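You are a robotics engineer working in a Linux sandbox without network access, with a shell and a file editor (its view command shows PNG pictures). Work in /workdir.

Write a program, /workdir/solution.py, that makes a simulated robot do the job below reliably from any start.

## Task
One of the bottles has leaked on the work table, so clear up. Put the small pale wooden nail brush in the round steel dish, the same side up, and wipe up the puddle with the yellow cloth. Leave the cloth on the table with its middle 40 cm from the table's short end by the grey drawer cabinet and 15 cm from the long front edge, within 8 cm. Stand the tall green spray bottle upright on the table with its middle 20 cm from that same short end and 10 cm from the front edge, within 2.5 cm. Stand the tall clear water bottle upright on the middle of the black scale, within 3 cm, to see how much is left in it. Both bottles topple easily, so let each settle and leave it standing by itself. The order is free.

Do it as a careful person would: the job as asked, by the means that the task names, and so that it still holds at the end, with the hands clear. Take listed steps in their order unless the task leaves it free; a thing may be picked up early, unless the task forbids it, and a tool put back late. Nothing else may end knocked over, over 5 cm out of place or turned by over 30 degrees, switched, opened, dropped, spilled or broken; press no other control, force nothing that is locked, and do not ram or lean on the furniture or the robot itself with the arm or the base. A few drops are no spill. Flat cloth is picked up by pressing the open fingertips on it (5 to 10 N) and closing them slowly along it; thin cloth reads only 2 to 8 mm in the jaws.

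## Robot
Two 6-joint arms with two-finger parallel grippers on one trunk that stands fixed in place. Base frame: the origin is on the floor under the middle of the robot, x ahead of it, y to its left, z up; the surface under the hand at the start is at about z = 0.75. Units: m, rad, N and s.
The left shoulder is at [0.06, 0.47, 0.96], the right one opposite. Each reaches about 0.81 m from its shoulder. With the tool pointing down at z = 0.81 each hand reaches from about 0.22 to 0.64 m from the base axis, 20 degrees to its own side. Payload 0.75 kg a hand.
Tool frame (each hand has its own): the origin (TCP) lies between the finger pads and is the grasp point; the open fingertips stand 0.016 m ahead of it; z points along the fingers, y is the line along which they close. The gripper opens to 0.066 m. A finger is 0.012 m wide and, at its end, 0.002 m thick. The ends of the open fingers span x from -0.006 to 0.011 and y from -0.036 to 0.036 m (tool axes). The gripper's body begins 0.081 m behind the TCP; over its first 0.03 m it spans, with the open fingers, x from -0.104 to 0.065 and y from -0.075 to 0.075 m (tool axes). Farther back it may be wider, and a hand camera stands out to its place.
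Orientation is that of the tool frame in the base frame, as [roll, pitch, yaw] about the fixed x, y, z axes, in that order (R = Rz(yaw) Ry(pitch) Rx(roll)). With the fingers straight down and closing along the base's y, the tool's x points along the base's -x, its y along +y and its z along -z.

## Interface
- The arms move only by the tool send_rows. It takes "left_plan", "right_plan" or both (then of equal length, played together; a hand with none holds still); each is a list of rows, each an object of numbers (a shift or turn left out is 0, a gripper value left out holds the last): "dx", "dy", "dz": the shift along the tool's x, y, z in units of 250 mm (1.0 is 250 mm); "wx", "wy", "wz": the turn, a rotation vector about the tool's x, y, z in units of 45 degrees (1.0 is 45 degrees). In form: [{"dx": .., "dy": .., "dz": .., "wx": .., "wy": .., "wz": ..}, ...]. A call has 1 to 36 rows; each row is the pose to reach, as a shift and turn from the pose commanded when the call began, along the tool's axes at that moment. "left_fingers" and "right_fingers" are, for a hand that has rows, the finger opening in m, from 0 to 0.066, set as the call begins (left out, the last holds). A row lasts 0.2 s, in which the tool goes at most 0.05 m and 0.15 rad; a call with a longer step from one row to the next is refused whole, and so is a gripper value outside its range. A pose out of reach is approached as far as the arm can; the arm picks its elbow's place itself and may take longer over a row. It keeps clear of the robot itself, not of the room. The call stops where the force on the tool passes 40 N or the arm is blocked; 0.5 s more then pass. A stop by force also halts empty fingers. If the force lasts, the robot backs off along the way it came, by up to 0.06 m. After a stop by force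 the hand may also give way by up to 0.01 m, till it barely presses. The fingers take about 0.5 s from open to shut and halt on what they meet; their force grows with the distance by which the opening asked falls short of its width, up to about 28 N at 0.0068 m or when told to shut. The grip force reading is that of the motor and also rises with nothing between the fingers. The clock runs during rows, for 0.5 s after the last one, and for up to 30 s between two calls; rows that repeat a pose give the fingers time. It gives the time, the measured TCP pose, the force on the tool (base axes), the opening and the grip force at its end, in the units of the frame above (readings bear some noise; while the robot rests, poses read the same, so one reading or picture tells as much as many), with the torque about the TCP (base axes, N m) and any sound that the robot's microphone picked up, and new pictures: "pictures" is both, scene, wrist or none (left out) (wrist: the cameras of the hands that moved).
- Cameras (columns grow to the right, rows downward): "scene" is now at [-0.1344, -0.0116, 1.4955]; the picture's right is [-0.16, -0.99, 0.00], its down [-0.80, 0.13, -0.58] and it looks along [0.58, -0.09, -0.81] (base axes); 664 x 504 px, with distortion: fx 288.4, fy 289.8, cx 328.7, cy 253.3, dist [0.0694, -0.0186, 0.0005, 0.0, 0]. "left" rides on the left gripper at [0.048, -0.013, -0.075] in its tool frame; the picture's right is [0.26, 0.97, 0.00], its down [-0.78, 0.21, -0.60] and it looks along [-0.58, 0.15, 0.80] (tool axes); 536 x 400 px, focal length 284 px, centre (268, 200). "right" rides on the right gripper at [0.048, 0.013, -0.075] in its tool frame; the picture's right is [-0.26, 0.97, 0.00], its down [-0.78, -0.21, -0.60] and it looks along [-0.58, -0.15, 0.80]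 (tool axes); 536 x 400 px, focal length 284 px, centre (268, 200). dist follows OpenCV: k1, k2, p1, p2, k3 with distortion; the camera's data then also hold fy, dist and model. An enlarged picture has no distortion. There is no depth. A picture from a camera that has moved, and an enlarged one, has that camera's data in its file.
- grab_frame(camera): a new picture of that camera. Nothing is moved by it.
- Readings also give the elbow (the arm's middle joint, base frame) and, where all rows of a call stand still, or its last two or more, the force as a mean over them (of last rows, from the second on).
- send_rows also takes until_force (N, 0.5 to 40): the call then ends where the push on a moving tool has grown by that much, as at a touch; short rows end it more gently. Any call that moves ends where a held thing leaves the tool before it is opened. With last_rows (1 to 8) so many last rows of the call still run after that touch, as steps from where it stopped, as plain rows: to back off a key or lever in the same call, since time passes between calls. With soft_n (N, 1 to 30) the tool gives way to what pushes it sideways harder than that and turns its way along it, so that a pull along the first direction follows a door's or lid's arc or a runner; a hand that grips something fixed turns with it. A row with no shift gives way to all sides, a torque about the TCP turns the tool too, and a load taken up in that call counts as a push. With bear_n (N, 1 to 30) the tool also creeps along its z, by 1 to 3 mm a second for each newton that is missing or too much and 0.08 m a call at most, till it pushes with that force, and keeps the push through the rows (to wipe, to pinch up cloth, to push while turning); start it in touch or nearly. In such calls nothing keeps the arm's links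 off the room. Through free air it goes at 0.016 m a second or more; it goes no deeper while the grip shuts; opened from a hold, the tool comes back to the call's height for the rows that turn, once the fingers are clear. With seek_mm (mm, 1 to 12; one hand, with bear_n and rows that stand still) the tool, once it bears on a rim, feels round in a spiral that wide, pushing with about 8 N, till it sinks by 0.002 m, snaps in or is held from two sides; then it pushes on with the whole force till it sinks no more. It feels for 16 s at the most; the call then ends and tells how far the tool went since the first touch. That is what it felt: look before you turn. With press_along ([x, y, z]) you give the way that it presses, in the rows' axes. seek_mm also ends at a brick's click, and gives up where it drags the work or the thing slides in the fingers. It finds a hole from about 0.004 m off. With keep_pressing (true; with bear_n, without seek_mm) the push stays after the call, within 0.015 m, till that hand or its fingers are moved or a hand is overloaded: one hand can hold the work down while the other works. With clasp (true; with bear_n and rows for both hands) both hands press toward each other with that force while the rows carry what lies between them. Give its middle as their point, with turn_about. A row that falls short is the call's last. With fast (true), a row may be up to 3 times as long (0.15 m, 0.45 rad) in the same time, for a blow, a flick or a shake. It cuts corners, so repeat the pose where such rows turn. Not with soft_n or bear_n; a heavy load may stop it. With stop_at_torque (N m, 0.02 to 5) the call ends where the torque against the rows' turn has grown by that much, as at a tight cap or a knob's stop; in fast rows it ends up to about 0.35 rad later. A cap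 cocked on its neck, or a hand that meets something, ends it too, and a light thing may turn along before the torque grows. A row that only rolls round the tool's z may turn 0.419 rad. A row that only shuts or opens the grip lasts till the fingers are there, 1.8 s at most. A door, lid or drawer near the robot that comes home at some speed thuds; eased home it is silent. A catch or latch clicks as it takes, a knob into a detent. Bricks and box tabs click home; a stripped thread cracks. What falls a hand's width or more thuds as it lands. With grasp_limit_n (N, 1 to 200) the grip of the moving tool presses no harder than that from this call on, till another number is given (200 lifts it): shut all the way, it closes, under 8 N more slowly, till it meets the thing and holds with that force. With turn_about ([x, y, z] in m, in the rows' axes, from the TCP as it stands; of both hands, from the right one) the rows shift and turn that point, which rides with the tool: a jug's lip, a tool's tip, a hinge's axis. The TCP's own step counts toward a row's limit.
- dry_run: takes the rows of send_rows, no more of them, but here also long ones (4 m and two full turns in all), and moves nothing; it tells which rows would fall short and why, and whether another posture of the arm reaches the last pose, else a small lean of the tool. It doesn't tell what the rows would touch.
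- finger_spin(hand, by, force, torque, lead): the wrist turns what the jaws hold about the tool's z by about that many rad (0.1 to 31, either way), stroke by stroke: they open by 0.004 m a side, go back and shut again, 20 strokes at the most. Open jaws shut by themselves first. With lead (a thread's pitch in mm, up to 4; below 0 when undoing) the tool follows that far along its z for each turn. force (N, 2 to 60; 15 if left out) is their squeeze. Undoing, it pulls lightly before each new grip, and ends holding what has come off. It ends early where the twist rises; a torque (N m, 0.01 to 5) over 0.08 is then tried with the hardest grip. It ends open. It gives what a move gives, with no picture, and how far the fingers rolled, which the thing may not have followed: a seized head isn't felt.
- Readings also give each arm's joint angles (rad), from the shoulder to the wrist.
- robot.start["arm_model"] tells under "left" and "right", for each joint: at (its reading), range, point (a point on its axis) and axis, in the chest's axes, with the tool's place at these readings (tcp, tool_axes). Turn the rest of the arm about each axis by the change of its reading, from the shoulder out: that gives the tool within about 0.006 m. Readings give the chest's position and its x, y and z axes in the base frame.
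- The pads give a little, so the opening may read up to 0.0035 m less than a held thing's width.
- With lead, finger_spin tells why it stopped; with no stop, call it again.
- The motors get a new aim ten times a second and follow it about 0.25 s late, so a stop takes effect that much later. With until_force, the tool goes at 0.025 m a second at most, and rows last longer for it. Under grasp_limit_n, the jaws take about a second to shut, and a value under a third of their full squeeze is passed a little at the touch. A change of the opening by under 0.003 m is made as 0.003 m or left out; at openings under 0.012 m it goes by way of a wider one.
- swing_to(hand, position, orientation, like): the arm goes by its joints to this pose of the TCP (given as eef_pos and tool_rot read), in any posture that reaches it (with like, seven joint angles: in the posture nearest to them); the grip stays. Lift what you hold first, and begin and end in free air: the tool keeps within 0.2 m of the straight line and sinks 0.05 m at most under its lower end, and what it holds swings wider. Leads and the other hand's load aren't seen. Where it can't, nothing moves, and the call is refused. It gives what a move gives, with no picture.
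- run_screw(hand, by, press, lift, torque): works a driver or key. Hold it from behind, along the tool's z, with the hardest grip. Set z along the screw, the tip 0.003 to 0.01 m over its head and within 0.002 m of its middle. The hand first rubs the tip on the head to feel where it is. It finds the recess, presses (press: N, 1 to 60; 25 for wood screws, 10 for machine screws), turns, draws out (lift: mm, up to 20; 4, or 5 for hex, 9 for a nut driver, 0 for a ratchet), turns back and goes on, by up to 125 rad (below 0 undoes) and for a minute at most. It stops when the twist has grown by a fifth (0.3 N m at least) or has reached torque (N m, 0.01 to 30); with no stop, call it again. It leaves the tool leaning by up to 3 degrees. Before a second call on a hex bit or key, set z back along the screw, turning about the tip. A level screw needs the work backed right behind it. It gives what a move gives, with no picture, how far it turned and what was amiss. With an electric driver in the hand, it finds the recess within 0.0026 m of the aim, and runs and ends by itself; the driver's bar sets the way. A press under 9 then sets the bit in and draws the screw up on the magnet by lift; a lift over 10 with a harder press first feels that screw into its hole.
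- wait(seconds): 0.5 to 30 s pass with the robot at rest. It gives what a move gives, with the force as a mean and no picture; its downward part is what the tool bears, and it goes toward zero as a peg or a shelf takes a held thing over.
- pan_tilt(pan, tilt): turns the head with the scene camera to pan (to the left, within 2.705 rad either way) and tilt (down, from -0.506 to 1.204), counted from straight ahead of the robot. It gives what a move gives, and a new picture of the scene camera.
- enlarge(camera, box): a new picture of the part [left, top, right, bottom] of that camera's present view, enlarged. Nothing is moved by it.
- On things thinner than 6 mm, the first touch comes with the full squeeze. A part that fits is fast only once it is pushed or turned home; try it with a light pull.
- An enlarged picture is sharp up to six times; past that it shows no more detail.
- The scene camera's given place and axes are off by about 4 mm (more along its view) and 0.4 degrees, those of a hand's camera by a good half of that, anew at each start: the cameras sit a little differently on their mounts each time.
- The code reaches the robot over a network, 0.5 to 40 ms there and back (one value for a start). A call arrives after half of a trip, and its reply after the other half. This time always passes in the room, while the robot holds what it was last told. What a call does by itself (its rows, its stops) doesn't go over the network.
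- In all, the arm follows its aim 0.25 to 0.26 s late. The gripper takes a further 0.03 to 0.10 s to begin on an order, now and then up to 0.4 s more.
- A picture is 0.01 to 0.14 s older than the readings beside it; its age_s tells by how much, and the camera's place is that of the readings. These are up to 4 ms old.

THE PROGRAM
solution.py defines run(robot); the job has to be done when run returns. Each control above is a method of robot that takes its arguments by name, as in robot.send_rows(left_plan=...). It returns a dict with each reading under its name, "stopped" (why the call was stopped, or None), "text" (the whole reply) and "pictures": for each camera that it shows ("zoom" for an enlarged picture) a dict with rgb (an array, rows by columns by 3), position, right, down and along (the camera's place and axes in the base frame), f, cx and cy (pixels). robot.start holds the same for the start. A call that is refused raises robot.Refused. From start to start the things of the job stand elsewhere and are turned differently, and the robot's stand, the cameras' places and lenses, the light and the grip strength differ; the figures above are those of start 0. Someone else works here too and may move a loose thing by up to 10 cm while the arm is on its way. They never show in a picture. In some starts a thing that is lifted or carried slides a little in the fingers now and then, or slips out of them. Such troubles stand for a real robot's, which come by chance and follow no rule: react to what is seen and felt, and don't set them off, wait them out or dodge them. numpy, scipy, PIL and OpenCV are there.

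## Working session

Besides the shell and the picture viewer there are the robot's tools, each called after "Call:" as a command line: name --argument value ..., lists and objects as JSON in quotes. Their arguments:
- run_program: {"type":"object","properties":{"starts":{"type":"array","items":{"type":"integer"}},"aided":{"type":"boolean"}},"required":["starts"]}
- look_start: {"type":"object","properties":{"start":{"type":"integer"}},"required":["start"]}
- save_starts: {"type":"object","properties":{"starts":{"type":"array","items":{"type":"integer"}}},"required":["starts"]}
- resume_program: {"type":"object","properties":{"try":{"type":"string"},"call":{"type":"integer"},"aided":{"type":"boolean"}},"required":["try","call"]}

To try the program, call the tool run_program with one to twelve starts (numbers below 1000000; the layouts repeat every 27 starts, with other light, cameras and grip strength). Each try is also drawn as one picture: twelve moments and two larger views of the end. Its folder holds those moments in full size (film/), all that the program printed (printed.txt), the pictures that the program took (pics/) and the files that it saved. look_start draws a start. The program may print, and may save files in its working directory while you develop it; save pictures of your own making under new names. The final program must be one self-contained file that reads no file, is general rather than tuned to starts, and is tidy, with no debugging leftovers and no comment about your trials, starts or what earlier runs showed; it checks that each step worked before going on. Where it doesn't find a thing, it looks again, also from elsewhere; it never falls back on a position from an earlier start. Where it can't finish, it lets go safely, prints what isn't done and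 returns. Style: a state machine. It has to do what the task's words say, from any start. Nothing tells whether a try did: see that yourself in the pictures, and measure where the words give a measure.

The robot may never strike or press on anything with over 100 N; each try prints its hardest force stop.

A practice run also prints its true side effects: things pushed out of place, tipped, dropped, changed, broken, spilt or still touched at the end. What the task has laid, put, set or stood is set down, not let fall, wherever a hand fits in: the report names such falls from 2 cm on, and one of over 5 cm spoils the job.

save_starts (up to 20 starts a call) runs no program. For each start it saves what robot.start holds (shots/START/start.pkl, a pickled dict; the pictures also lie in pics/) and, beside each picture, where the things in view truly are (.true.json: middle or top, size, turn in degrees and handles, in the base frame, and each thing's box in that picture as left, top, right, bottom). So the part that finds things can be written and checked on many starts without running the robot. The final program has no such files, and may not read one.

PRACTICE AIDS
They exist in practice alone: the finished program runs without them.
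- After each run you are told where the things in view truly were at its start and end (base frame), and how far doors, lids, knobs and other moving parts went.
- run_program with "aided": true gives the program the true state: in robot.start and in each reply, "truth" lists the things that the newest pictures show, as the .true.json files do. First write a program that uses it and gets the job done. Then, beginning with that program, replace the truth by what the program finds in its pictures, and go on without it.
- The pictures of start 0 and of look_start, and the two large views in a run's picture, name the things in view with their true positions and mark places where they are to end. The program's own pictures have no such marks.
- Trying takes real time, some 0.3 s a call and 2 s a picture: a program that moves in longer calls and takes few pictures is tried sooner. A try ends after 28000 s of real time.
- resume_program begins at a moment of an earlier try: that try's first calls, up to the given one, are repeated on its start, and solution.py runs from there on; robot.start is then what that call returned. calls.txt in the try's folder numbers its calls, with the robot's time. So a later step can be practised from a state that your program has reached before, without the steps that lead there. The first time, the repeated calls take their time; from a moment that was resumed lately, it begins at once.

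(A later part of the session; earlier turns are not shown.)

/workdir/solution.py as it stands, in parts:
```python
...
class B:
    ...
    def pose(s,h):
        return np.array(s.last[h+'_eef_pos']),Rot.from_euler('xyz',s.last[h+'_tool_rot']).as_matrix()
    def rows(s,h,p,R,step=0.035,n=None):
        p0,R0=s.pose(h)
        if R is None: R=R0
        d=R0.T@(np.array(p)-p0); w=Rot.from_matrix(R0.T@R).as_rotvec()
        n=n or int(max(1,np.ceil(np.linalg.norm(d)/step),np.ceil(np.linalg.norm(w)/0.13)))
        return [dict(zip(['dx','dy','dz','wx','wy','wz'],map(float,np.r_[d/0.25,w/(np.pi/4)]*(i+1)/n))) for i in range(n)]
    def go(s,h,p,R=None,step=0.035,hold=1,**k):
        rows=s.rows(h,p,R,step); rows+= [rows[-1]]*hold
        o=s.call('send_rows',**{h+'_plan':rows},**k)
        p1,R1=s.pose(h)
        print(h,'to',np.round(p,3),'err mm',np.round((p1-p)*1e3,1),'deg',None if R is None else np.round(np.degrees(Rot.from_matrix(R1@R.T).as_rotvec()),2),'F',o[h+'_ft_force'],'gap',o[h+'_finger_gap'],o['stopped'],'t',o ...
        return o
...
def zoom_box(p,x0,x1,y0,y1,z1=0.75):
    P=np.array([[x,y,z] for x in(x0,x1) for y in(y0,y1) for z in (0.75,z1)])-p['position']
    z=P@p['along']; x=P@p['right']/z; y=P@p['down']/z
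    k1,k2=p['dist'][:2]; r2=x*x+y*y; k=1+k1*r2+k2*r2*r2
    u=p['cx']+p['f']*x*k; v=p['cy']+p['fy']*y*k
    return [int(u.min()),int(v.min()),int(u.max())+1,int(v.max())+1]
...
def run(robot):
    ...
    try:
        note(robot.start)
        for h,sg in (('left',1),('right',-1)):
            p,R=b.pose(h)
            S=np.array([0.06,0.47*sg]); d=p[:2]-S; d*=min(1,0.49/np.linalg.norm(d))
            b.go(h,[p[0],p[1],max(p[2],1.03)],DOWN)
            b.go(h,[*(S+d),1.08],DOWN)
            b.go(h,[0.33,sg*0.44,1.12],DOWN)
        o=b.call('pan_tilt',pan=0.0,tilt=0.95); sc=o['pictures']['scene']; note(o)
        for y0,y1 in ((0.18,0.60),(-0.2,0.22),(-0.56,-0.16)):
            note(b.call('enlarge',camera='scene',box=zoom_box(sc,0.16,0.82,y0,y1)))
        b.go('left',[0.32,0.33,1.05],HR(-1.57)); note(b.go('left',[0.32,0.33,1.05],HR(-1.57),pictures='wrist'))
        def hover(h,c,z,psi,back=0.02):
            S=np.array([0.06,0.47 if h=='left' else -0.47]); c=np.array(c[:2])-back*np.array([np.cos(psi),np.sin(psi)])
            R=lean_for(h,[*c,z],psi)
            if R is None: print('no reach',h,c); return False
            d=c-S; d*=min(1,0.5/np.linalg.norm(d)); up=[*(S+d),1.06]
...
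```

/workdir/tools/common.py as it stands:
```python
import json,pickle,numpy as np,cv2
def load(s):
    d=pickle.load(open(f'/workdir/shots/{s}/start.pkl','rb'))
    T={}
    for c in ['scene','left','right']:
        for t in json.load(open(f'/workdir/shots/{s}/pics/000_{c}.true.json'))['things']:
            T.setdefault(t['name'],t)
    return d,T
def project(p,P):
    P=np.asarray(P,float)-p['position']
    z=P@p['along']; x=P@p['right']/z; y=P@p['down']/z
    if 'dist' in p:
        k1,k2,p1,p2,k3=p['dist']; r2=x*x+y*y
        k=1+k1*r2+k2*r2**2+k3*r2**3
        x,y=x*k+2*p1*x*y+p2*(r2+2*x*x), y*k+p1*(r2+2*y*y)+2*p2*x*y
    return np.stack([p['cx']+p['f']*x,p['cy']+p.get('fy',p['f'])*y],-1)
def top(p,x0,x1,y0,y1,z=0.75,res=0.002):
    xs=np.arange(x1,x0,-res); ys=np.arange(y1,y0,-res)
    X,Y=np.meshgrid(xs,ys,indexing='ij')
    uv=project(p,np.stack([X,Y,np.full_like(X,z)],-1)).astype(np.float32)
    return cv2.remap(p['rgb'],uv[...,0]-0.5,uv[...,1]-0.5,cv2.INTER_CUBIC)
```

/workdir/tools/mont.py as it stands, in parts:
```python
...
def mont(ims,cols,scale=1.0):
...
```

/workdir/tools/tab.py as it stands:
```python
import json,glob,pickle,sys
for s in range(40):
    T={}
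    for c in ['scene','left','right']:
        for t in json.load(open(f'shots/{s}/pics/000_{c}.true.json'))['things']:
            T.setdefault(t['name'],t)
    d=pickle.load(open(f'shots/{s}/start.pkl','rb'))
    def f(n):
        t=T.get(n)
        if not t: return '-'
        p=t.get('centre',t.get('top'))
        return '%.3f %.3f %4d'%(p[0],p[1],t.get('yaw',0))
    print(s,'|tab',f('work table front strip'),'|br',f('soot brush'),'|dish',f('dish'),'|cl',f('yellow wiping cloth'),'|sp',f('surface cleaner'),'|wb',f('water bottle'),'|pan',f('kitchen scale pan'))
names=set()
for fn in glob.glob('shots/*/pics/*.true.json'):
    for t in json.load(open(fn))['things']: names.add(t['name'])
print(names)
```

View /workdir/start0/pics/000_scene.png

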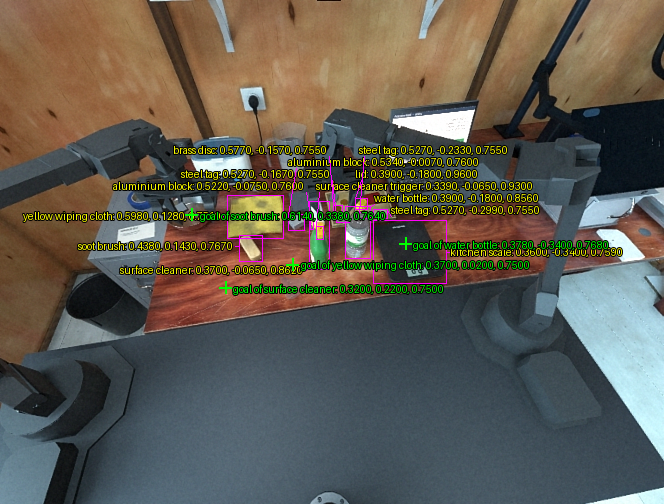

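```bash
cd /workdir; cat > tools/show1.py <<'E'
import sys; sys.path.insert(0,'tools')
from common import *; from mont import mont
log=pickle.load(open(f'runs/{sys.argv[1]}/log.pkl','rb'))
ims=[]
for n,k,o in log[1:]:
    for c,p in o.get('pictures',{}).items():
        if c!='scene': ims.append(p['rgb'][...,::-1])
cv2.imwrite('v/a.png',mont(ims,3,0.9))
print(len(ims))
m=log[0][2]['arm_model']['left']
for k in m: print(k,m[k])
E
python tools/show1.py 006_start110; python tools/tab.py | head -40
```

```text
9
at [0.53425, 0.16109, 0.0, 1.40464, 0.00122, 1.5879, 0.53233]
range [[-3.05433, 3.05433], [-1.81514, 1.22173], [0.0, 0.0], [0.03491, 3.10669], [-3.05433, 3.05433], [-1.8326, 2.19911], [-3.05433, 3.05433]]
point [[0.06, 0.47, -0.0481], [0.06, 0.47, 0.0], [0.06, 0.47, 0.0], [0.152, 0.4156, 0.2866], [0.3242, 0.3137, 0.2875], [0.4102, 0.2628, 0.288], [0.4091, 0.2634, 0.1833]]
axis [[0.0, 0.0, -1.0], [0.5091, 0.8607, 0.0], [0.0, 0.0, 0.0], [0.5091, 0.8607, 0.0], [-0.8607, 0.5091, -0.0049], [0.5091, 0.8607, -0.0012], [0.0111, -0.0052, 0.9999]]
slides [False, False, False, False, False, False, False]
tcp [0.4081, 0.2639, 0.0883]
tool_axes [[-0.9999, 0.0011, 0.0103], [0.0012, 1.0, 0.0052], [-0.0103, 0.0052, -0.9999]]
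0 |tab 0.350 -0.140  -90 |br 0.438 0.143   25 |dish 0.614 0.338   39 |cl 0.598 0.128    0 |sp 0.370 -0.065    0 |wb 0.390 -0.180  -90 |pan 0.378 -0.340  -90
1 |tab - |br 0.473 0.116   73 |dish 0.646 0.428   74 |cl 0.648 0.228    0 |sp 0.339 -0.049    0 |wb 0.440 -0.080  -90 |pan 0.428 -0.240  -90
2 |tab 0.400 -0.090  -90 |br 0.442 0.144   45 |dish 0.613 0.396   34 |cl 0.648 0.178    0 |sp 0.440 -0.058    0 |wb 0.440 -0.130  -90 |pan 0.428 -0.290  -90
3 |tab 0.350 -0.140  -90 |br 0.425 0.109   48 |dish 0.640 0.318    3 |cl 0.598 0.128    0 |sp 0.281 -0.148    0 |wb 0.390 -0.180  -90 |pan 0.378 -0.340  -90
4 |tab 0.350 -0.090  -90 |br 0.310 0.183 -151 |dish 0.499 0.377 -155 |cl 0.598 0.178    0 |sp 0.419 -0.051    0 |wb 0.390 -0.130  -90 |pan 0.378 -0.290  -90
5 |tab 0.400 -0.040  -90 |br 0.450 0.133  112 |dish 0.553 0.432  142 |cl 0.648 0.228    0 |sp 0.331 0.010    0 |wb 0.440 -0.080  -90 |pan 0.428 -0.240  -90
6 |tab 0.350 -0.040  -90 |br 0.300 0.287 -143 |dish 0.507 0.452  -76 |cl 0.598 0.228    0 |sp 0.428 0.091    0 |wb 0.390 -0.080  -90 |pan 0.378 -0.240  -90
7 |tab 0.350 -0.090  -90 |br 0.346 0.210   86 |dish 0.568 0.386  -79 |cl 0.598 0.178    0 |sp 0.402 0.033    0 |wb 0.390 -0.130  -90 |pan 0.378 -0.290  -90
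8 |tab - |br 0.282 0.138   33 |dish 0.552 0.336  139 |cl 0.598 0.128    0 |sp 0.289 -0.129    0 |wb 0.390 -0.180  -90 |pan 0.378 -0.340  -90
9 |tab 0.350 -0.090  -90 |br 0.355 0.178  147 |dish 0.544 0.390   68 |cl 0.598 0.178    0 |sp 0.341 -0.020    0 |wb 0.390 -0.130  -90 |pan 0.378 -0.290  -90
10 |tab 0.400 -0.090  -90 |br 0.418 0.231   43 |dish 0.671 0.377 -144 |cl 0.648 0.178    0 |sp 0.357 -0.030    0 |wb 0.440 -0.130  -90 |pan 0.428 -0.290  -90
11 |tab 0.350 -0.090  -90 |br 0.343 0.275 -169 |dish 0.483 0.389  -93 |cl 0.598 0.178    0 |sp 0.342 -0.028    0 |wb 0.390 -0.130  -90 |pan 0.378 -0.290  -90
12 |tab 0.350 -0.090  -90 |br 0.445 0.260  169 |dish 0.422 0.407 -179 |cl 0.598 0.178    0 |sp 0.414 -0.045    0 |wb 0.390 -0.130  -90 |pan 0.378 -0.290  -90
13 |tab 0.400 -0.040  -90 |br 0.493 0.151  132 |dish 0.545 0.401  -89 |cl 0.648 0.228    0 |sp 0.481 0.041    0 |wb 0.440 -0.080  -90 |pan 0.428 -0.240  -90
14 |tab 0.400 -0.040  -90 |br 0.462 0.277 -154 |dish 0.629 0.429   59 |cl 0.648 0.228    0 |sp 0.421 0.011    0 |wb 0.440 -0.080  -90 |pan 0.428 -0.240  -90
15 |tab 0.400 -0.090  -90 |br 0.414 0.188   39 |dish 0.625 0.382 -121 |cl 0.648 0.178    0 |sp 0.435 -0.046    0 |wb 0.440 -0.130  -90 |pan 0.428 -0.290  -90
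16 |tab 0.350 -0.140  -90 |br 0.445 0.137  104 |dish 0.480 0.310 -100 |cl 0.598 0.128    0 |sp 0.286 -0.139    0 |wb 0.390 -0.180  -90 |pan 0.378 -0.340  -90
17 |tab 0.300 -0.090  -90 |br 0.289 0.212  165 |dish 0.508 0.397 -150 |cl 0.548 0.178    0 |sp 0.369 0.018    0 |wb 0.340 -0.130  -90 |pan 0.328 -0.290  -90
18 |tab 0.350 -0.090  -90 |br 0.396 0.210 -160 |dish 0.500 0.388  -46 |cl 0.598 0.178    0 |sp 0.406 0.113    0 |wb 0.390 -0.130  -90 |pan 0.378 -0.290  -90
19 |tab 0.300 -0.040  -90 |br 0.290 0.292  -74 |dish 0.444 0.451  163 |cl 0.548 0.228    0 |sp 0.322 0.012    0 |wb 0.340 -0.080  -90 |pan 0.328 -0.240  -90
20 |tab 0.350 -0.040  -90 |br 0.292 0.228  172 |dish 0.590 0.443  -44 |cl 0.598 0.228    0 |sp 0.414 0.057    0 |wb 0.390 -0.080  -90 |pan 0.378 -0.240  -90
21 |tab 0.350 -0.140  -90 |br 0.385 0.022  -87 |dish 0.560 0.330   -6 |cl 0.598 0.128    0 |sp 0.429 -0.101    0 |wb 0.390 -0.180  -90 |pan 0.378 -0.340  -90
22 |tab 0.300 -0.090  -90 |br 0.299 0.185  116 |dish 0.532 0.394 -154 |cl 0.548 0.178    0 |sp 0.381 0.091    0 |wb 0.340 -0.130  -90 |pan 0.328 -0.290  -90
23 |tab 0.400 -0.090  -90 |br 0.428 0.252  -12 |dish 0.669 0.410   98 |cl 0.648 0.178    0 |sp 0.494 0.084    0 |wb 0.440 -0.130  -90 |pan 0.428 -0.290  -90
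24 |tab 0.400 -0.090  -90 |br 0.520 0.074   99 |dish 0.696 0.408   11 |cl 0.648 0.178    0 |sp 0.419 -0.057    0 |wb 0.440 -0.130  -90 |pan 0.428 -0.290  -90
25 |tab 0.350 -0.090  -90 |br 0.357 0.288  175 |dish 0.578 0.386  -65 |cl 0.598 0.178    0 |sp 0.419 -0.013    0 |wb 0.390 -0.130  -90 |pan 0.378 -0.290  -90
26 |tab 0.350 -0.040  -90 |br 0.383 0.302  -18 |dish 0.486 0.460   95 |cl 0.598 0.228    0 |sp 0.419 0.084    0 |wb 0.390 -0.080  -90 |pan 0.378 -0.240  -90
27 |tab 0.350 -0.140  -90 |br 0.438 0.143   25 |dish 0.614 0.338   39 |cl 0.598 0.128    0 |sp 0.370 -0.065    0 |wb 0.390 -0.180  -90 |pan 0.378 -0.340  -90
28 |tab - |br 0.473 0.116   73 |dish 0.646 0.428   74 |cl 0.648 0.228    0 |sp 0.339 -0.049    0 |wb 0.440 -0.080  -90 |pan 0.428 -0.240  -90
29 |tab 0.400 -0.090  -90 |br 0.442 0.144   45 |dish 0.613 0.396   34 |cl 0.648 0.178    0 |sp 0.440 -0.058    0 |wb 0.440 -0.130  -90 |pan 0.428 -0.290  -90
30 |tab 0.350 -0.140  -90 |br 0.425 0.109   48 |dish 0.640 0.318    3 |cl 0.598 0.128    0 |sp 0.280 -0.148    0 |wb 0.390 -0.180  -90 |pan 0.378 -0.340  -90
31 |tab 0.350 -0.090  -90 |br 0.310 0.183 -151 |dish 0.499 0.377 -155 |cl 0.598 0.178    0 |sp 0.420 -0.051    0 |wb 0.390 -0.130  -90 |pan 0.378 -0.290  -90
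32 |tab 0.400 -0.040  -90 |br 0.450 0.133  112 |dish 0.553 0.432  142 |cl 0.648 0.228    0 |sp 0.331 0.010    0 |wb 0.440 -0.080  -90 |pan 0.428 -0.240  -90
33 |tab 0.350 -0.040  -90 |br 0.300 0.287 -143 |dish 0.507 0.452  -76 |cl 0.598 0.228    0 |sp 0.428 0.091    0 |wb 0.390 -0.080  -90 |pan 0.378 -0.240  -90
34 |tab 0.350 -0.090  -90 |br 0.346 0.210   86 |dish 0.568 0.386  -79 |cl 0.598 0.178    0 |sp 0.402 0.033    0 |wb 0.390 -0.130  -90 |pan 0.378 -0.290  -90
35 |tab 0.350 -0.140  -90 |br 0.282 0.138   33 |dish 0.552 0.336  139 |cl 0.598 0.128    0 |sp 0.289 -0.129    0 |wb 0.390 -0.180  -90 |pan 0.378 -0.340  -90
36 |tab 0.350 -0.090  -90 |br 0.355 0.178  147 |dish 0.544 0.390   68 |cl 0.598 0.178    0 |sp 0.340 -0.020    0 |wb 0.390 -0.132  -90 |pan 0.378 -0.290  -90
37 |tab 0.400 -0.090  -90 |br 0.418 0.231   43 |dish 0.671 0.377 -144 |cl 0.648 0.178    0 |sp 0.357 -0.030    0 |wb 0.440 -0.130  -90 |pan 0.428 -0.290  -90
38 |tab 0.350 -0.090  -90 |br 0.343 0.275 -169 |dish 0.483 0.389  -93 |cl 0.598 0.178    0 |sp 0.341 -0.030    0 |wb 0.390 -0.130  -90 |pan 0.378 -0.290  -90
39 |tab 0.350 -0.090  -90 |br 0.445 0.260  170 |dish 0.422 0.407 -179 |cl 0.598 0.178    0 |sp 0.415 -0.045    0 |wb 0.390 -0.130  -90 |pan 0.378 -0.290  -90
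```

View /workdir/v/a.png

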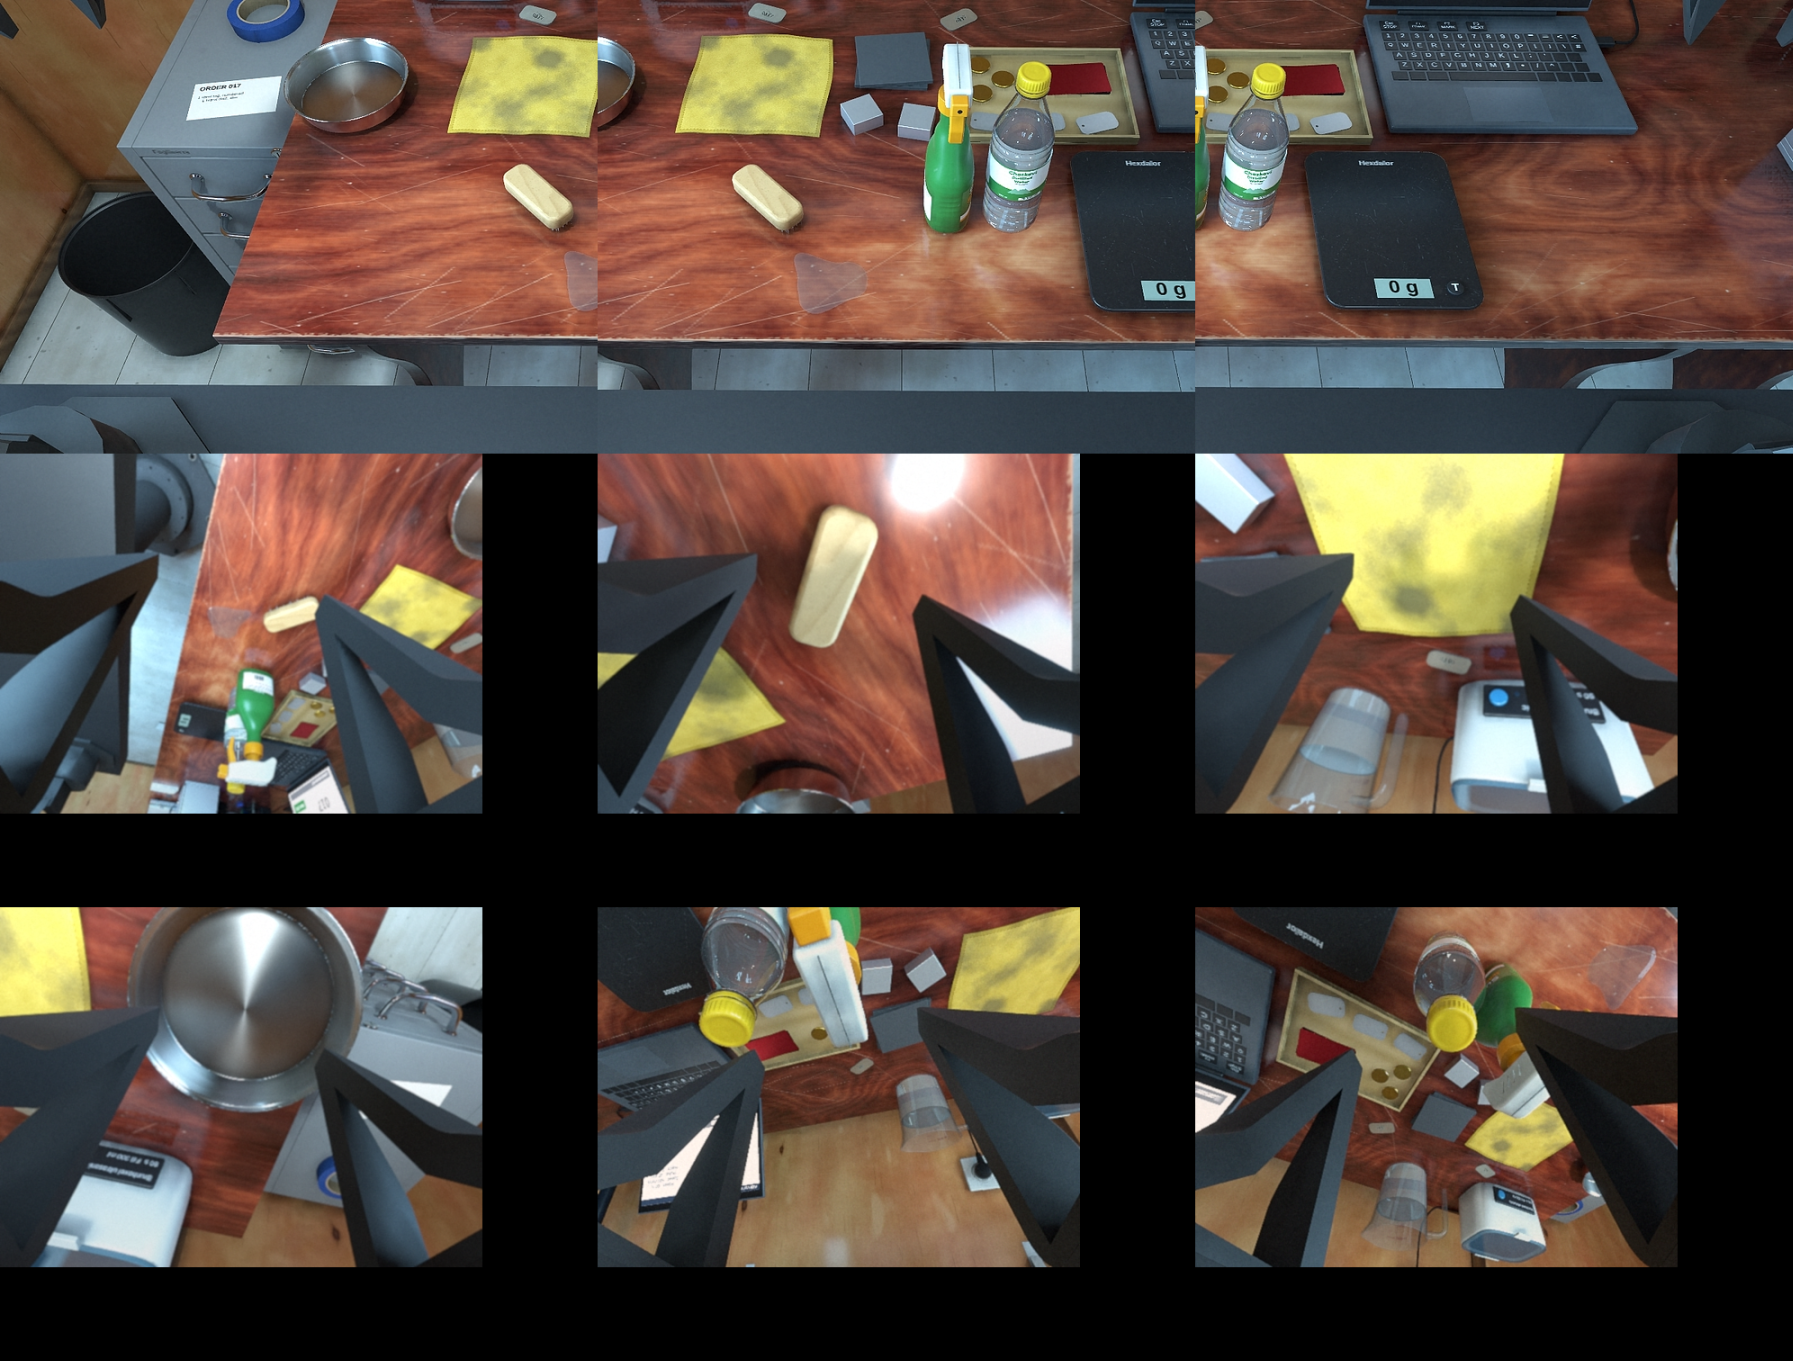

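```bash
mkdir -p /workdir/src && cd /workdir && cat > exp/core.py <<'E'
import pickle
from dataclasses import dataclass
import cv2
import numpy as np
from scipy.optimize import least_squares
from scipy.spatial.transform import Rotation
np.set_printoptions(precision=4,suppress=True,linewidth=200)
TABLE_Z = 0.75
UP = np.array([0.0, 0.0, 1.0])
DOWN = np.diag([-1.0, 1.0, -1.0])
def turn(v): return Rotation.from_rotvec(v).as_matrix()
def rotvec(R): return Rotation.from_matrix(R).as_rotvec()
def about_z(a): return turn(a*UP)
def tool_axes(heading, lean=0.0): return about_z(heading) @ turn([0, -lean, 0]) @ DOWN
@dataclass
class Pose:
    p: np.ndarray
    R: np.ndarray
    def shifted(s, d): return Pose(s.p + d, s.R)
    def toward(s, o, t): return Pose(s.p + t*(o.p-s.p), s.R @ turn(t*rotvec(s.R.T@o.R)))
def P(x,y,z,h=0.,l=0.): return Pose(np.array([x,y,z],float),tool_axes(h,l))
class View:
    def __init__(s, rgb, position, axes, f, centre):
        s.rgb, s.position, s.axes, s.f, s.centre = rgb, np.asarray(position,float), axes, f, np.asarray(centre,float)
    @classmethod
    def of(c, p): return c(p['rgb'], p['position'], np.array([p['right'],p['down'],p['along']]), p['f'], [p['cx']-0.5,p['cy']-0.5])
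    def project(s, pts):
        q=(np.asarray(pts,float)-s.position)@s.axes.T
        return s.centre+s.f*q[...,:2]/np.maximum(q[...,2:],1e-3)
    def moved(s,x): return View(s.rgb,s.position+x[3:],s.axes@turn(x[:3]).T,s.f,s.centre)
    def sample(s,pts):
        uv=s.project(pts).astype(np.float32)
        return cv2.remap(s.rgb,uv,None,cv2.INTER_LINEAR)
X1,Y1,RES=0.85,0.6,0.001
G=np.stack(np.meshgrid(X1-RES*np.arange(700),Y1-RES*np.arange(1150),[TABLE_Z],indexing='ij'),-1)[:,:,0]
def feats(view):
    im=view.sample(G); ok=cv2.erode((im.max(2)>0).astype(np.uint8),np.ones((9,9)))
    g=cv2.createCLAHE(2.0,(12,12)).apply(cv2.cvtColor(im,cv2.COLOR_RGB2GRAY))
    k,d=cv2.SIFT_create(contrastThreshold=0.01).detectAndCompute(g,ok)
    pt=np.array([a.pt for a in k]); return np.c_[X1-pt[:,1]*RES,Y1-pt[:,0]*RES,np.full(len(pt),TABLE_Z)],d
class Link:
    def __init__(s,robot):
        s.robot=robot; s.state=dict(robot.start); s.log=[('start',{},dict(robot.start))]; s.T={}; s.note(robot.start)
    def note(s,o):
        tr=o.get('truth')
        for t in (tr['things'] if isinstance(tr,dict) else tr or []): s.T[t['name']]=t
    def call(s,name,**k):
        o=getattr(s.robot,name)(**k); s.log.append((name,k,o)); s.state.update(o); s.note(o); return o
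    def save(s): pickle.dump(s.log,open('log.pkl','wb'))
    def scene(s):
        sc=s.call('pan_tilt',pan=0.0,tilt=0.95)['pictures']['scene']; v=View.of(sc); F=900.; C=np.array([800.,400.]); M=np.zeros((620,1600,3),np.uint8)
        for y0,y1 in ((0.18,0.60),(-0.2,0.22),(-0.56,-0.16)):
            uv=v.project([[x,y,TABLE_Z] for x in (0.16,0.82) for y in (y0,y1)])
            z=View.of(s.call('enlarge',camera='scene',box=[int(a) for a in np.r_[uv.min(0),uv.max(0)+1]])['pictures']['zoom'])
            k=F/z.f; cv2.warpAffine(z.rgb,np.c_[k*np.eye(2),C-k*z.centre],M.shape[1::-1],M,cv2.INTER_LINEAR,cv2.BORDER_TRANSPARENT)
        return View(M,v.position,v.axes,F,C)
class Arm:
    def __init__(s,link,side):
        s.link,s.side=link,side; s.shoulder=np.array([0.06,0.47 if side=='left' else -0.47,0.96]); s.err=np.zeros((2,3))
    def get(s,k): return s.link.state[s.side+'_'+k]
    def read(s): return Pose(np.array(s.get('eef_pos')),Rotation.from_euler('xyz',s.get('tool_rot')).as_matrix())
    def radial(s,pose): d=pose.p-s.shoulder; return about_z(np.arctan2(d[1],d[0]))
    def fix(s,pose,sign):
        e=sign*s.err@s.radial(pose).T; return Pose(pose.p+e[1],turn(e[0])@pose.R)
    def pose(s): return s.fix(s.read(),1)
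    def localise(s,ref):
        v=View.of(s.link.call('grab_frame',camera=s.side)['pictures'][s.side]); A,d=feats(v)
        ms=[a for a,b in cv2.BFMatcher().knnMatch(d,ref[1],k=2) if a.distance<0.85*b.distance]
        A=A[[m.queryIdx for m in ms]]; B=ref[0][[m.trainIdx for m in ms]]; k=np.linalg.norm(A-B,axis=1)<0.08; A=A[k];B=B[k]; uv=v.project(A)
        if len(A)<8: print('loc fail'); return v
        H,inl=cv2.findHomography(B[:,:2],uv,cv2.RANSAC,2.0); inl=inl[:,0]>0
        x=least_squares(lambda x:(v.moved(x).project(B[inl])-uv[inl]).ravel(),np.zeros(6),loss='soft_l1',f_scale=0.5).x
        r=s.read(); dp=v.position+x[3:]+turn(x[:3])@(r.p-v.position)-r.p
        print('  loc',s.side,inl.sum(),np.degrees(x[:3]@s.radial(r)).round(1),(dp@s.radial(r)*1e3).round(1))
        if inl.sum()>=25: s.err=np.array([x[:3],dp])@s.radial(r)
        return v.moved(x)
    def send(s,rows,fingers=None,**k):
        if fingers is not None: k[s.side+'_fingers']=fingers
        return s.link.call('send_rows',**{s.side+'_plan':rows},**k)
    def move(s,*path,step=0.04,spin=0.12,ease=False,hold=1,tag='',**k):
        r=s.read(); a=r; rows=[]
        for b in path:
            b=s.fix(b,-1); n=max(np.linalg.norm(b.p-a.p)/step,np.linalg.norm(rotvec(a.R.T@b.R))/spin,1)
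            n=int(np.ceil(n*(1.5 if ease else 1)))
            for t in np.arange(1,n+1)/n:
                q=a.toward(b,t*t*(3-2*t) if ease else t)
                rows.append(dict(zip(['dx','dy','dz','wx','wy','wz'],map(float,np.r_[r.R.T@(q.p-r.p)/0.25,rotvec(r.R.T@q.R)/(np.pi/4)]))))
            a=b
        o=s.send(rows+[rows[-1]]*hold,**k); s.report(tag,path[-1],o); return o
    def report(s,tag,goal,o):
        q=s.pose()
        if tag: print(len(s.link.log)-1,tag,q.p.round(4),'err',((q.p-goal.p)*1e3).round(1),'F',s.get('ft_force'),'gap',s.get('finger_gap'),s.get('gripper_force'),o['stopped'] or '')
    def reach(s,goal,tol=0.002,tag='',**k):
        for i in range(5):
            o=s.move(goal,**k)
            if np.linalg.norm(s.pose().p-goal.p)<tol or o['stopped']: break
        s.report(tag and tag+' x%d'%(i+1),goal,o)
    def still(s,n,tag='',**k):
        q=s.pose(); o=s.send([{'dx':0.0}]*n,**k); s.report(tag,q,o); return o
def park(A):
    p=A.pose().p; d=p[:2]-A.shoulder[:2]; d*=min(1,0.49/np.linalg.norm(d))
    A.move(P(p[0],p[1],max(p[2],1.03)),P(*(A.shoulder[:2]+d),1.08),P(0.33,np.sign(A.shoulder[1])*0.44,1.12))
def hi(A,g,z=1.06):
    d=g.p[:2]-A.shoulder[:2]; d*=min(1,0.5/np.linalg.norm(d)); return Pose(np.r_[A.shoulder[:2]+d,z],g.R)
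E
cat > exp/e1.py <<'E'
def carry(A,goal,tag):
    a=A.pose(); a=Pose(np.r_[a.p[:2],goal.p[2]],a.R); n=int(np.ceil(np.linalg.norm(goal.p-a.p)/0.06))
    for t in np.arange(1,n+1)/n: A.move(a.toward(goal,t),step=0.02,ease=True,hold=0,tag=tag)
def run(robot):
    L=Link(robot); T=L.T; left,right=Arm(L,'left'),Arm(L,'right')
    try:
        park(left); park(right); ref=feats(L.scene())
        def tr(n): L.call('grab_frame',camera='scene'); print('   truth',n,{k:v for k,v in T[n].items() if k not in('box','name')})
        def pick_place(A,name,g,e,lift,hover,opening):
            A.move(hi(A,g),g.shifted(hover*UP),fingers=opening,tag='hover'); A.localise(ref)
            A.reach(g.shifted(hover*UP),tag='hover'); A.reach(g,step=0.02,tag='down'); A.localise(ref)
            A.still(3,fingers=0.0,grasp_limit_n=200,tag='close',pictures='wrist'); tr(name)
            A.reach(g.shifted(lift*UP),step=0.01,tol=0.004,tag='lift'); A.localise(ref); tr(name)
            carry(A,Pose(np.r_[e.p[:2],g.p[2]+lift],e.R),'carry'); A.localise(ref); tr(name)
            A.reach(e.shifted(0.008*UP),step=0.01,tag='above')
            A.still(5,bear_n=2,press_along=list(A.read().R.T@-UP),tag='bear',pictures='wrist'); print(L.state['text'][-400:]); tr(name)
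            A.still(4,fingers=opening,tag='open',pictures='wrist'); tr(name)
            A.move(e.shifted(hover*UP),hi(A,e),step=0.02,tag='up'); tr(name); park(A)
        c=T['water bottle']['centre']; d=np.array(c[:2])-[0.39,-0.18]; print(d)
        pick_place(right,'water bottle',P(c[0],c[1],0.958,0.5),P(0.372+d[0],-0.34+d[1],0.976,0.5),0.035,0.06,0.066)
        b=T['soot brush']; c=b['centre']; az=np.arctan2(c[1]-0.47,c[0]-0.06); h=az+(np.radians(b['yaw'])-az+np.pi/2)%np.pi-np.pi/2
        k=T['dish']['top']; pick_place(left,'soot brush',P(c[0],c[1],0.776,h,0.2),P(k[0],k[1],0.778,np.arctan2(k[1]-0.47,k[0]-0.06),0.2),0.065,0.07,0.055)
        c=T['surface cleaner']['centre']
        pick_place(left,'surface cleaner',P(c[0]+0.009,c[1],0.958,0,0.2),P(0.329+d[0],0.22+d[1],0.958,0,0.2),0.025,0.06,0.066)
        L.scene()
    finally: L.save()
E
cat exp/core.py exp/e1.py > solution.py
```

```text
(no output)
```

Call:
run_program --starts '[7]' --aided true

```text
start 7: the program ran to its end; ended at 102 s after 98 calls; force stops 0; side effects: none; picture: runs/007_start7/film.png
truly, at the start (base frame, m): soot brush middle [0.346, 0.21, 0.767], turned 86.0 degrees; dish top [0.568, 0.386, 0.764], turned -79.0 degrees; yellow wiping cloth middle [0.598, 0.178, 0.751], its own corners [[0.509, 0.271, 0.751], [0.504, 0.094, 0.752], [0.681, 0.087, 0.751], [0.687, 0.264, 0.751]], 100% lying open; work table front strip top [0.35, -0.09, 0.75], turned -90.0 degrees; surface cleaner middle [0.402, 0.033, 0.862], turned 0.0 degrees; water bottle middle [0.39, -0.13, 0.856], turned -90.0 degrees; kitchen scale pan top [0.378, -0.29, 0.768], turned -90.0 degrees; lid middle [0.39, -0.13, 0.96], turned -90.0 degrees; surface cleaner trigger middle [0.371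, 0.033, 0.93], turned to -0.0 degrees (shut 0.0, open 20.0); aluminium block middle [0.522, -0.025, 0.76], turned -101.0 degrees; steel tag middle [0.527, -0.117, 0.755], turned -99.0 degrees; kitchen scale middle [0.36, -0.29, 0.759], turned -90.0 degrees; steel tag middle [0.527, -0.183, 0.755], turned -84.0 degrees; aluminium block middle [0.534, 0.043, 0.76], turned -63.0 degrees; brass disc middle [0.577, -0.107, 0.755], turned -90.0 degrees; steel tag middle [0.527, -0.249, 0.755], turned -73.0 degrees
truly, at the end (base frame, m): soot brush middle [0.565, 0.388, 0.781], turned 171.0 degrees; dish top [0.568, 0.386, 0.764], turned -79.0 degrees; yellow wiping cloth middle [0.598, 0.178, 0.751], its own corners [[0.509, 0.271, 0.751], [0.504, 0.094, 0.752], [0.681, 0.087, 0.751], [0.687, 0.264, 0.751]], 100% lying open; work table front strip top [0.35, -0.09, 0.75], turned -90.0 degrees; surface cleaner middle [0.319, 0.274, 0.862], turned 0.0 degrees; water bottle middle [0.372, -0.293, 0.874], turned -89.0 degrees; lid middle [0.372, -0.293, 0.978], turned -89.0 degrees; surface cleaner trigger middle [0.288, 0.274, 0.93], turned to -0.0 degrees (shut 0.0, open 20.0); tray side clamp middle [0.391, -0.685, 0.976], slid to 0.0 (shut 0.0, open 0.064); kitchen scale tare button middle [0.274, -0.345, 0.769], slid to -0.0 (shut 0.0, open 0.002); kitchen scale middle [0.36, -0.29, 0.759], turned -90.0 degrees; steel parts dish middle [0.568, 0.386, 0.771], turned -79.0 degrees
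truly, parts that move: surface cleaner trigger turns from 0 (shut) to 20 (open) degrees: -0 at the start, -0 to -0 on the way, -0 at the end; kitchen scale tare button slides from 0 (shut) to 2 (open) mm: -0 at the start, -0 to -0 on the way, -0 at the end; tray side clamp slides from 0 (shut) to 64 (open) mm: 0 at the start, 0 to 0 on the way, 0 at the end; bath start button slides from 0 (shut) to 2 (open) mm: -0 at the start, -0 to -0 on the way, -0 at the end; bath lid turns from 0 (shut) to 100 (open) degrees: -0 at the start, -0 to -0 on the way, -0 at the end
.5, -5.7] gap 0.0659 0.1 
69 down x2 [0.41   0.0324 0.9576] err [-1.  -0.6 -0.4] F [15.5, -22.6, 3.3] gap 0.0659 0.1 
  loc left 174 [0.4 0.2 0.6] [ 5.5 -3.2  2.5]
71 close [0.4101 0.0322 0.9579] err [0.4 0.7 0.5] F [5.4, -5.0, 0.2] gap 0.0238 32.4 
   truth surface cleaner {'centre': [0.402, 0.037, 0.863], 'size': [0.099, 0.052, 0.225], 'yaw': 0.0, 'tilt': 1, 'foot_top_z': [0.75, 0.976]}
74 lift x2 [0.4108 0.0329 0.9861] err [-0.2 -0.1  3.1] F [-7.3, 10.2, -12.2] gap 0.0238 33.0 
  loc left 116 [0.4 0.5 0.8] [ 7.4 -2.8  1.4]
   truth surface cleaner {'centre': [0.402, 0.037, 0.891], 'size': [0.099, 0.052, 0.225], 'yaw': 1.0, 'tilt': 1, 'foot_top_z': [0.778, 1.004]}
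77 carry [0.3979 0.0785 0.9767] err [ 2.2 -0.9 -6.3] F [15.0, -20.0, -2.3] gap 0.0238 33.4 
78 carry [0.3795 0.127  0.986 ] err [ 0.5 -0.   3. ] F [12.7, -15.8, -3.8] gap 0.0238 33.0 
79 carry [0.3628 0.1764 0.9857] err [0.4 1.7 2.7] F [11.8, -13.6, -2.5] gap 0.0238 33.4 
80 carry [0.3468 0.2227 0.9836] err [1.1 0.4 0.6] F [10.5, -11.8, -3.1] gap 0.0238 32.5 
81 carry [0.3277 0.2689 0.9832] err [-1.3 -1.1  0.2] F [10.0, -10.3, -2.1] gap 0.0238 32.8 
  loc left 87 [0.8 0.1 0.5] [ 2.9 -5.2  0.3]
   truth surface cleaner {'centre': [0.317, 0.274, 0.889], 'size': [0.099, 0.052, 0.225], 'yaw': 0.0, 'tilt': 2, 'foot_top_z': [0.776, 1.003]}
87 above x4 [0.3285 0.2699 0.9641] err [-0.5 -0.1 -1.9] F [-6.7, 6.5, -9.2] gap 0.0238 33.2 
88 bear [0.3295 0.2687 0.9642] err [ 1.  -1.2  0.1] F [-2.0, 3.3, -1.4] gap 0.0238 33.0 
.28]
right_ft_torque: [0.02, -0.03, 0.02]
right_finger_gap: 0.0661
right_gripper_force: 0.0
right_joint angles: [0.129, -0.288, 0.0, 1.653, -0.021, 1.759, 0.159]
right_elbow: [0.032, -0.4742, 1.2649]
left joints allow a turn about the tool's z of: [3.665, -2.269]
chest position: [-0.0, 0.0, 0.96]
chest axes: [[1.0, 0.0, -0.0001], [0.0, 1.0, 0.0], [0.0001, 0.0, 1.0]]
head pan, tilt: [-0.002, 0.951]
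   truth surface cleaner {'centre': [0.322, 0.275, 0.865], 'size': [0.099, 0.052, 0.225], 'yaw': 0.0, 'tilt': 1, 'foot_top_z': [0.751, 0.978]}
90 open [0.3293 0.2687 0.9639] err [-0.2  0.  -0.3] F [0.2, -0.3, 0.1] gap 0.0661 0.2 
   truth surface cleaner {'centre': [0.319, 0.276, 0.863], 'size': [0.099, 0.052, 0.225], 'yaw': 0.0, 'tilt': 1, 'foot_top_z': [0.75, 0.976]}
92 up [0.3312 0.2693 1.0526] err [ 2.2 -0.7 -7.4] F [1.7, -0.7, -7.7] gap 0.0661 0.0 
   truth surface cleaner {'centre': [0.319, 0.274, 0.862], 'size': [0.099, 0.052, 0.225], 'yaw': 0.0, 'tilt': 0, 'foot_top_z': [0.75, 0.975]}
```

```bash
cd /workdir; grep -v '^right_\|^chest\|^head\|^left' runs/007_start7/printed.txt | cut -c1-200 | head -70; ls runs/007_start7 runs/007_start7/film
```

```text
[0.   0.05]
7 hover [ 0.387  -0.1314  1.0239] err [-3.  -1.4  5.9] F [4.4, 4.7, 7.8] gap 0.0661 0.1 
  loc right 316 [2.4 0.1 2.2] [-0.9 -3.1  3.2]
9 hover x1 [ 0.3902 -0.1307  1.0175] err [ 0.2 -0.7 -0.5] F [-1.0, -2.5, 4.2] gap 0.0661 0.0 
10 down x1 [ 0.3899 -0.1288  0.9594] err [-0.1  1.2  1.4] F [4.1, 2.8, 6.6] gap 0.0661 0.2 
  loc right 218 [2.3 0.1 1.6] [-1.3 -2.6  0.7]
12 close [ 0.3898 -0.1285  0.9563] err [ 0.6  0.3 -0.6] F [10.4, 11.6, 13.6] gap 0.0283 32.7 
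   truth water bottle {'centre': [0.389, -0.127, 0.857], 'size': [0.064, 0.064, 0.213], 'yaw': -90.0, 'tilt': 2, 'foot_top_z': [0.749, 0.965]}
17 lift x4 [ 0.3908 -0.1293  0.9936] err [0.8 0.7 0.6] F [10.2, 11.3, -5.6] gap 0.0283 32.7 
  loc right 185 [2.8 0.  2.4] [-0.9 -5.7  1.9]
   truth water bottle {'centre': [0.389, -0.127, 0.894], 'size': [0.064, 0.064, 0.213], 'yaw': -89.0, 'tilt': 1, 'foot_top_z': [0.787, 1.002]}
20 carry [ 0.3862 -0.1823  0.9972] err [-0.   1.7  4.2] F [16.1, 15.9, 0.1] gap 0.0283 33.0 
21 carry [ 0.3794 -0.2375  0.9942] err [ 0.3 -0.5  1.2] F [15.7, 13.4, -1.2] gap 0.0283 33.2 
22 carry [ 0.373  -0.2897  0.995 ] err [1.  0.3 2. ] F [14.2, 8.8, -1.2] gap 0.0283 33.2 
  loc right 230 [2.4 0.1 1.5] [ 0.1 -2.7  3. ]
   truth water bottle {'centre': [0.371, -0.285, 0.895], 'size': [0.064, 0.064, 0.213], 'yaw': -90.0, 'tilt': 2, 'foot_top_z': [0.787, 1.003]}
26 above x2 [ 0.3714 -0.2908  0.9845] err [-0.6 -0.8  0.5] F [11.5, 8.9, 0.6] gap 0.0283 32.9 
27 bear [ 0.3713 -0.2918  0.9816] err [-0.1 -1.  -2.9] F [9.0, 7.2, 0.5] gap 0.0283 33.5 
.37]
right joints allow a turn about the tool's z of: [2.967, -3.142]
   truth water bottle {'centre': [0.371, -0.29, 0.88], 'size': [0.064, 0.064, 0.213], 'yaw': -89.0, 'tilt': 2, 'foot_top_z': [0.772, 0.988]}
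29 open [ 0.3713 -0.2919  0.9817] err [-0.  -0.1  0.1] F [4.3, 4.1, -0.7] gap 0.0661 0.0 
   truth water bottle {'centre': [0.372, -0.293, 0.874], 'size': [0.064, 0.064, 0.213], 'yaw': -89.0, 'tilt': 0, 'foot_top_z': [0.768, 0.981]}
31 up [ 0.3718 -0.2917  1.0522] err [-0.2 -1.7 -7.8] F [-1.4, 1.0, -10.2] gap 0.0661 0.0 
   truth water bottle {'centre': [0.372, -0.293, 0.874], 'size': [0.064, 0.064, 0.213], 'yaw': -89.0, 'tilt': 0, 'foot_top_z': [0.768, 0.981]}
34 hover [0.3482 0.2087 0.8526] err [ 2.2 -1.3  6.6] F [1.8, -1.0, 5.7] gap 0.0551 0.2 
  loc left 130 [0.7 0.3 0.1] [-0.5 -1.6 -0.1]
36 hover x1 [0.3456 0.2095 0.8449] err [-0.4 -0.5 -1.1] F [-1.8, -0.1, 3.9] gap 0.0551 0.1 
37 down x1 [0.3471 0.2086 0.7756] err [ 1.1 -1.4 -0.4] F [2.6, -1.4, 5.7] gap 0.0551 0.0 
  loc left 56 [ 0.4  0.2 -0. ] [-0.4 -2.5 -1.1]
39 close [0.3468 0.2082 0.7743] err [ 0.2  0.4 -0.3] F [-3.5, 0.8, 6.2] gap 0.0347 33.2 
   truth soot brush {'centre': [0.348, 0.21, 0.767], 'size': [0.095, 0.036, 0.034], 'yaw': 86.0, 'tilt': 0, 'foot_top_z': [0.75, 0.784]}
42 lift x2 [0.3462 0.2122 0.8416] err [0.2 2.2 0.6] F [1.1, -0.3, -8.0] gap 0.0347 33.2 
  loc left 46 [0.6 0.4 0.2] [-0.8 -1.7 -0. ]
   truth soot brush {'centre': [0.348, 0.214, 0.834], 'size': [0.095, 0.036, 0.034], 'yaw': 86.0, 'tilt': 0, 'foot_top_z': [0.817, 0.851]}
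45 carry [0.3913 0.2436 0.8517] err [ 0.7 -4.1 10.7] F [-9.6, 3.5, 1.4] gap 0.0347 32.6 
46 carry [0.4349 0.2816 0.8422] err [-0.1 -0.7  1.2] F [-11.6, 4.8, 0.7] gap 0.0347 32.6 
47 carry [0.4784 0.3171 0.841 ] err [-0.9  0.3 -0. ] F [-12.1, 3.2, 1.6] gap 0.0347 33.1 
48 carry [0.5261 0.3521 0.8407] err [ 2.4  0.7 -0.3] F [-14.1, 2.4, 1.0] gap 0.0347 32.9 
49 carry [0.5665 0.3841 0.8415] err [-1.5 -1.9  0.5] F [-15.5, 2.7, 0.1] gap 0.0347 33.1 
loc fail
   truth soot brush {'centre': [0.567, 0.385, 0.833], 'size': [0.095, 0.036, 0.034], 'yaw': 171.0, 'tilt': 0, 'foot_top_z': [0.816, 0.85]}
56 above x5 [0.5671 0.3869 0.7887] err [-0.9  0.9  2.7] F [6.2, 0.1, 10.8] gap 0.0347 32.9 
57 bear [0.5647 0.3871 0.789 ] err [-2.4  0.2  0.3] F [3.3, 0.0, 6.7] gap 0.0347 33.1 
que: [-0.03, -0.07, -0.03]
   truth soot brush {'centre': [0.565, 0.388, 0.781], 'size': [0.095, 0.036, 0.034], 'yaw': 171.0, 'tilt': 0, 'foot_top_z': [0.764, 0.798]}
59 open [0.5646 0.387  0.7891] err [-0.1 -0.1  0.1] F [-2.5, -0.4, -0.1] gap 0.0547 0.2 
   truth soot brush {'centre': [0.565, 0.388, 0.781], 'size': [0.095, 0.036, 0.034], 'yaw': 171.0, 'tilt': 0, 'foot_top_z': [0.764, 0.798]}
61 up [0.5562 0.3873 1.0347] err [  2.9  -1.1 -25.3] F [-2.1, 0.3, -8.7] gap 0.0547 0.0 
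   truth soot brush {'centre': [0.565, 0.388, 0.781], 'size': [0.095, 0.036, 0.034], 'yaw': 171.0, 'tilt': 0, 'foot_top_z': [0.764, 0.798]}
64 hover [0.4103 0.0311 1.0219] err [-0.7 -1.9  3.9] F [-16.5, 23.0, -9.5] gap 0.0659 0.1 
  loc left 308 [0.3 0.1 0.8] [ 4.9 -2.4  2.7]
67 hover x2 [0.4112 0.0338 1.0167] err [ 0.2  0.8 -1.3] F [1.5, -2.5, -5.7] gap 0.0659 0.1 
69 down x2 [0.41   0.0324 0.9576] err [-1.  -0.6 -0.4] F [15.5, -22.6, 3.3] gap 0.0659 0.1 
  loc left 174 [0.4 0.2 0.6] [ 5.5 -3.2  2.5]
71 close [0.4101 0.0322 0.9579] err [0.4 0.7 0.5] F [5.4, -5.0, 0.2] gap 0.0238 32.4 
   truth surface cleaner {'centre': [0.402, 0.037, 0.863], 'size': [0.099, 0.052, 0.225], 'yaw': 0.0, 'tilt': 1, 'foot_top_z': [0.75, 0.976]}
74 lift x2 [0.4108 0.0329 0.9861] err [-0.2 -0.1  3.1] F [-7.3, 10.2, -12.2] gap 0.0238 33.0 
  loc left 116 [0.4 0.5 0.8] [ 7.4 -2.8  1.4]
   truth surface cleaner {'centre': [0.402, 0.037, 0.891], 'size': [0.099, 0.052, 0.225], 'yaw': 1.0, 'tilt': 1, 'foot_top_z': [0.778, 1.004]}
77 carry [0.3979 0.0785 0.9767] err [ 2.2 -0.9 -6.3] F [15.0, -20.0, -2.3] gap 0.0238 33.4 
78 carry [0.3795 0.127  0.986 ] err [ 0.5 -0.   3. ] F [12.7, -15.8, -3.8] gap 0.0238 33.0 
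79 carry [0.3628 0.1764 0.9857] err [0.4 1.7 2.7] F [11.8, -13.6, -2.5] gap 0.0238 33.4 
80 carry [0.3468 0.2227 0.9836] err [1.1 0.4 0.6] F [10.5, -11.8, -3.1] gap 0.0238 32.5 
81 carry [0.3277 0.2689 0.9832] err [-1.3 -1.1  0.2] F [10.0, -10.3, -2.1] gap 0.0238 32.8 
  loc left 87 [0.8 0.1 0.5] [ 2.9 -5.2  0.3]
   truth surface cleaner {'centre': [0.317, 0.274, 0.889], 'size': [0.099, 0.052, 0.225], 'yaw': 0.0, 'tilt': 2, 'foot_top_z': [0.776, 1.003]}
87 above x4 [0.3285 0.2699 0.9641] err [-0.5 -0.1 -1.9] F [-6.7, 6.5, -9.2] gap 0.0238 33.2 
88 bear [0.3295 0.2687 0.9642] err [ 1.  -1.2  0.1] F [-2.0, 3.3, -1.4] gap 0.0238 33.0 
.28]
runs/007_start7:
calls.txt
film
film.png
log.pkl
pics
printed.txt
solution.py

runs/007_start7/film:
00_0s.png
01_13s.png
02_19s.png
03_29s.png
04_43s.png
05_54s.png
06_62s.png
07_73s.png
08_82s.png
09_95s.png
10_97s.png
11_102s.png
```

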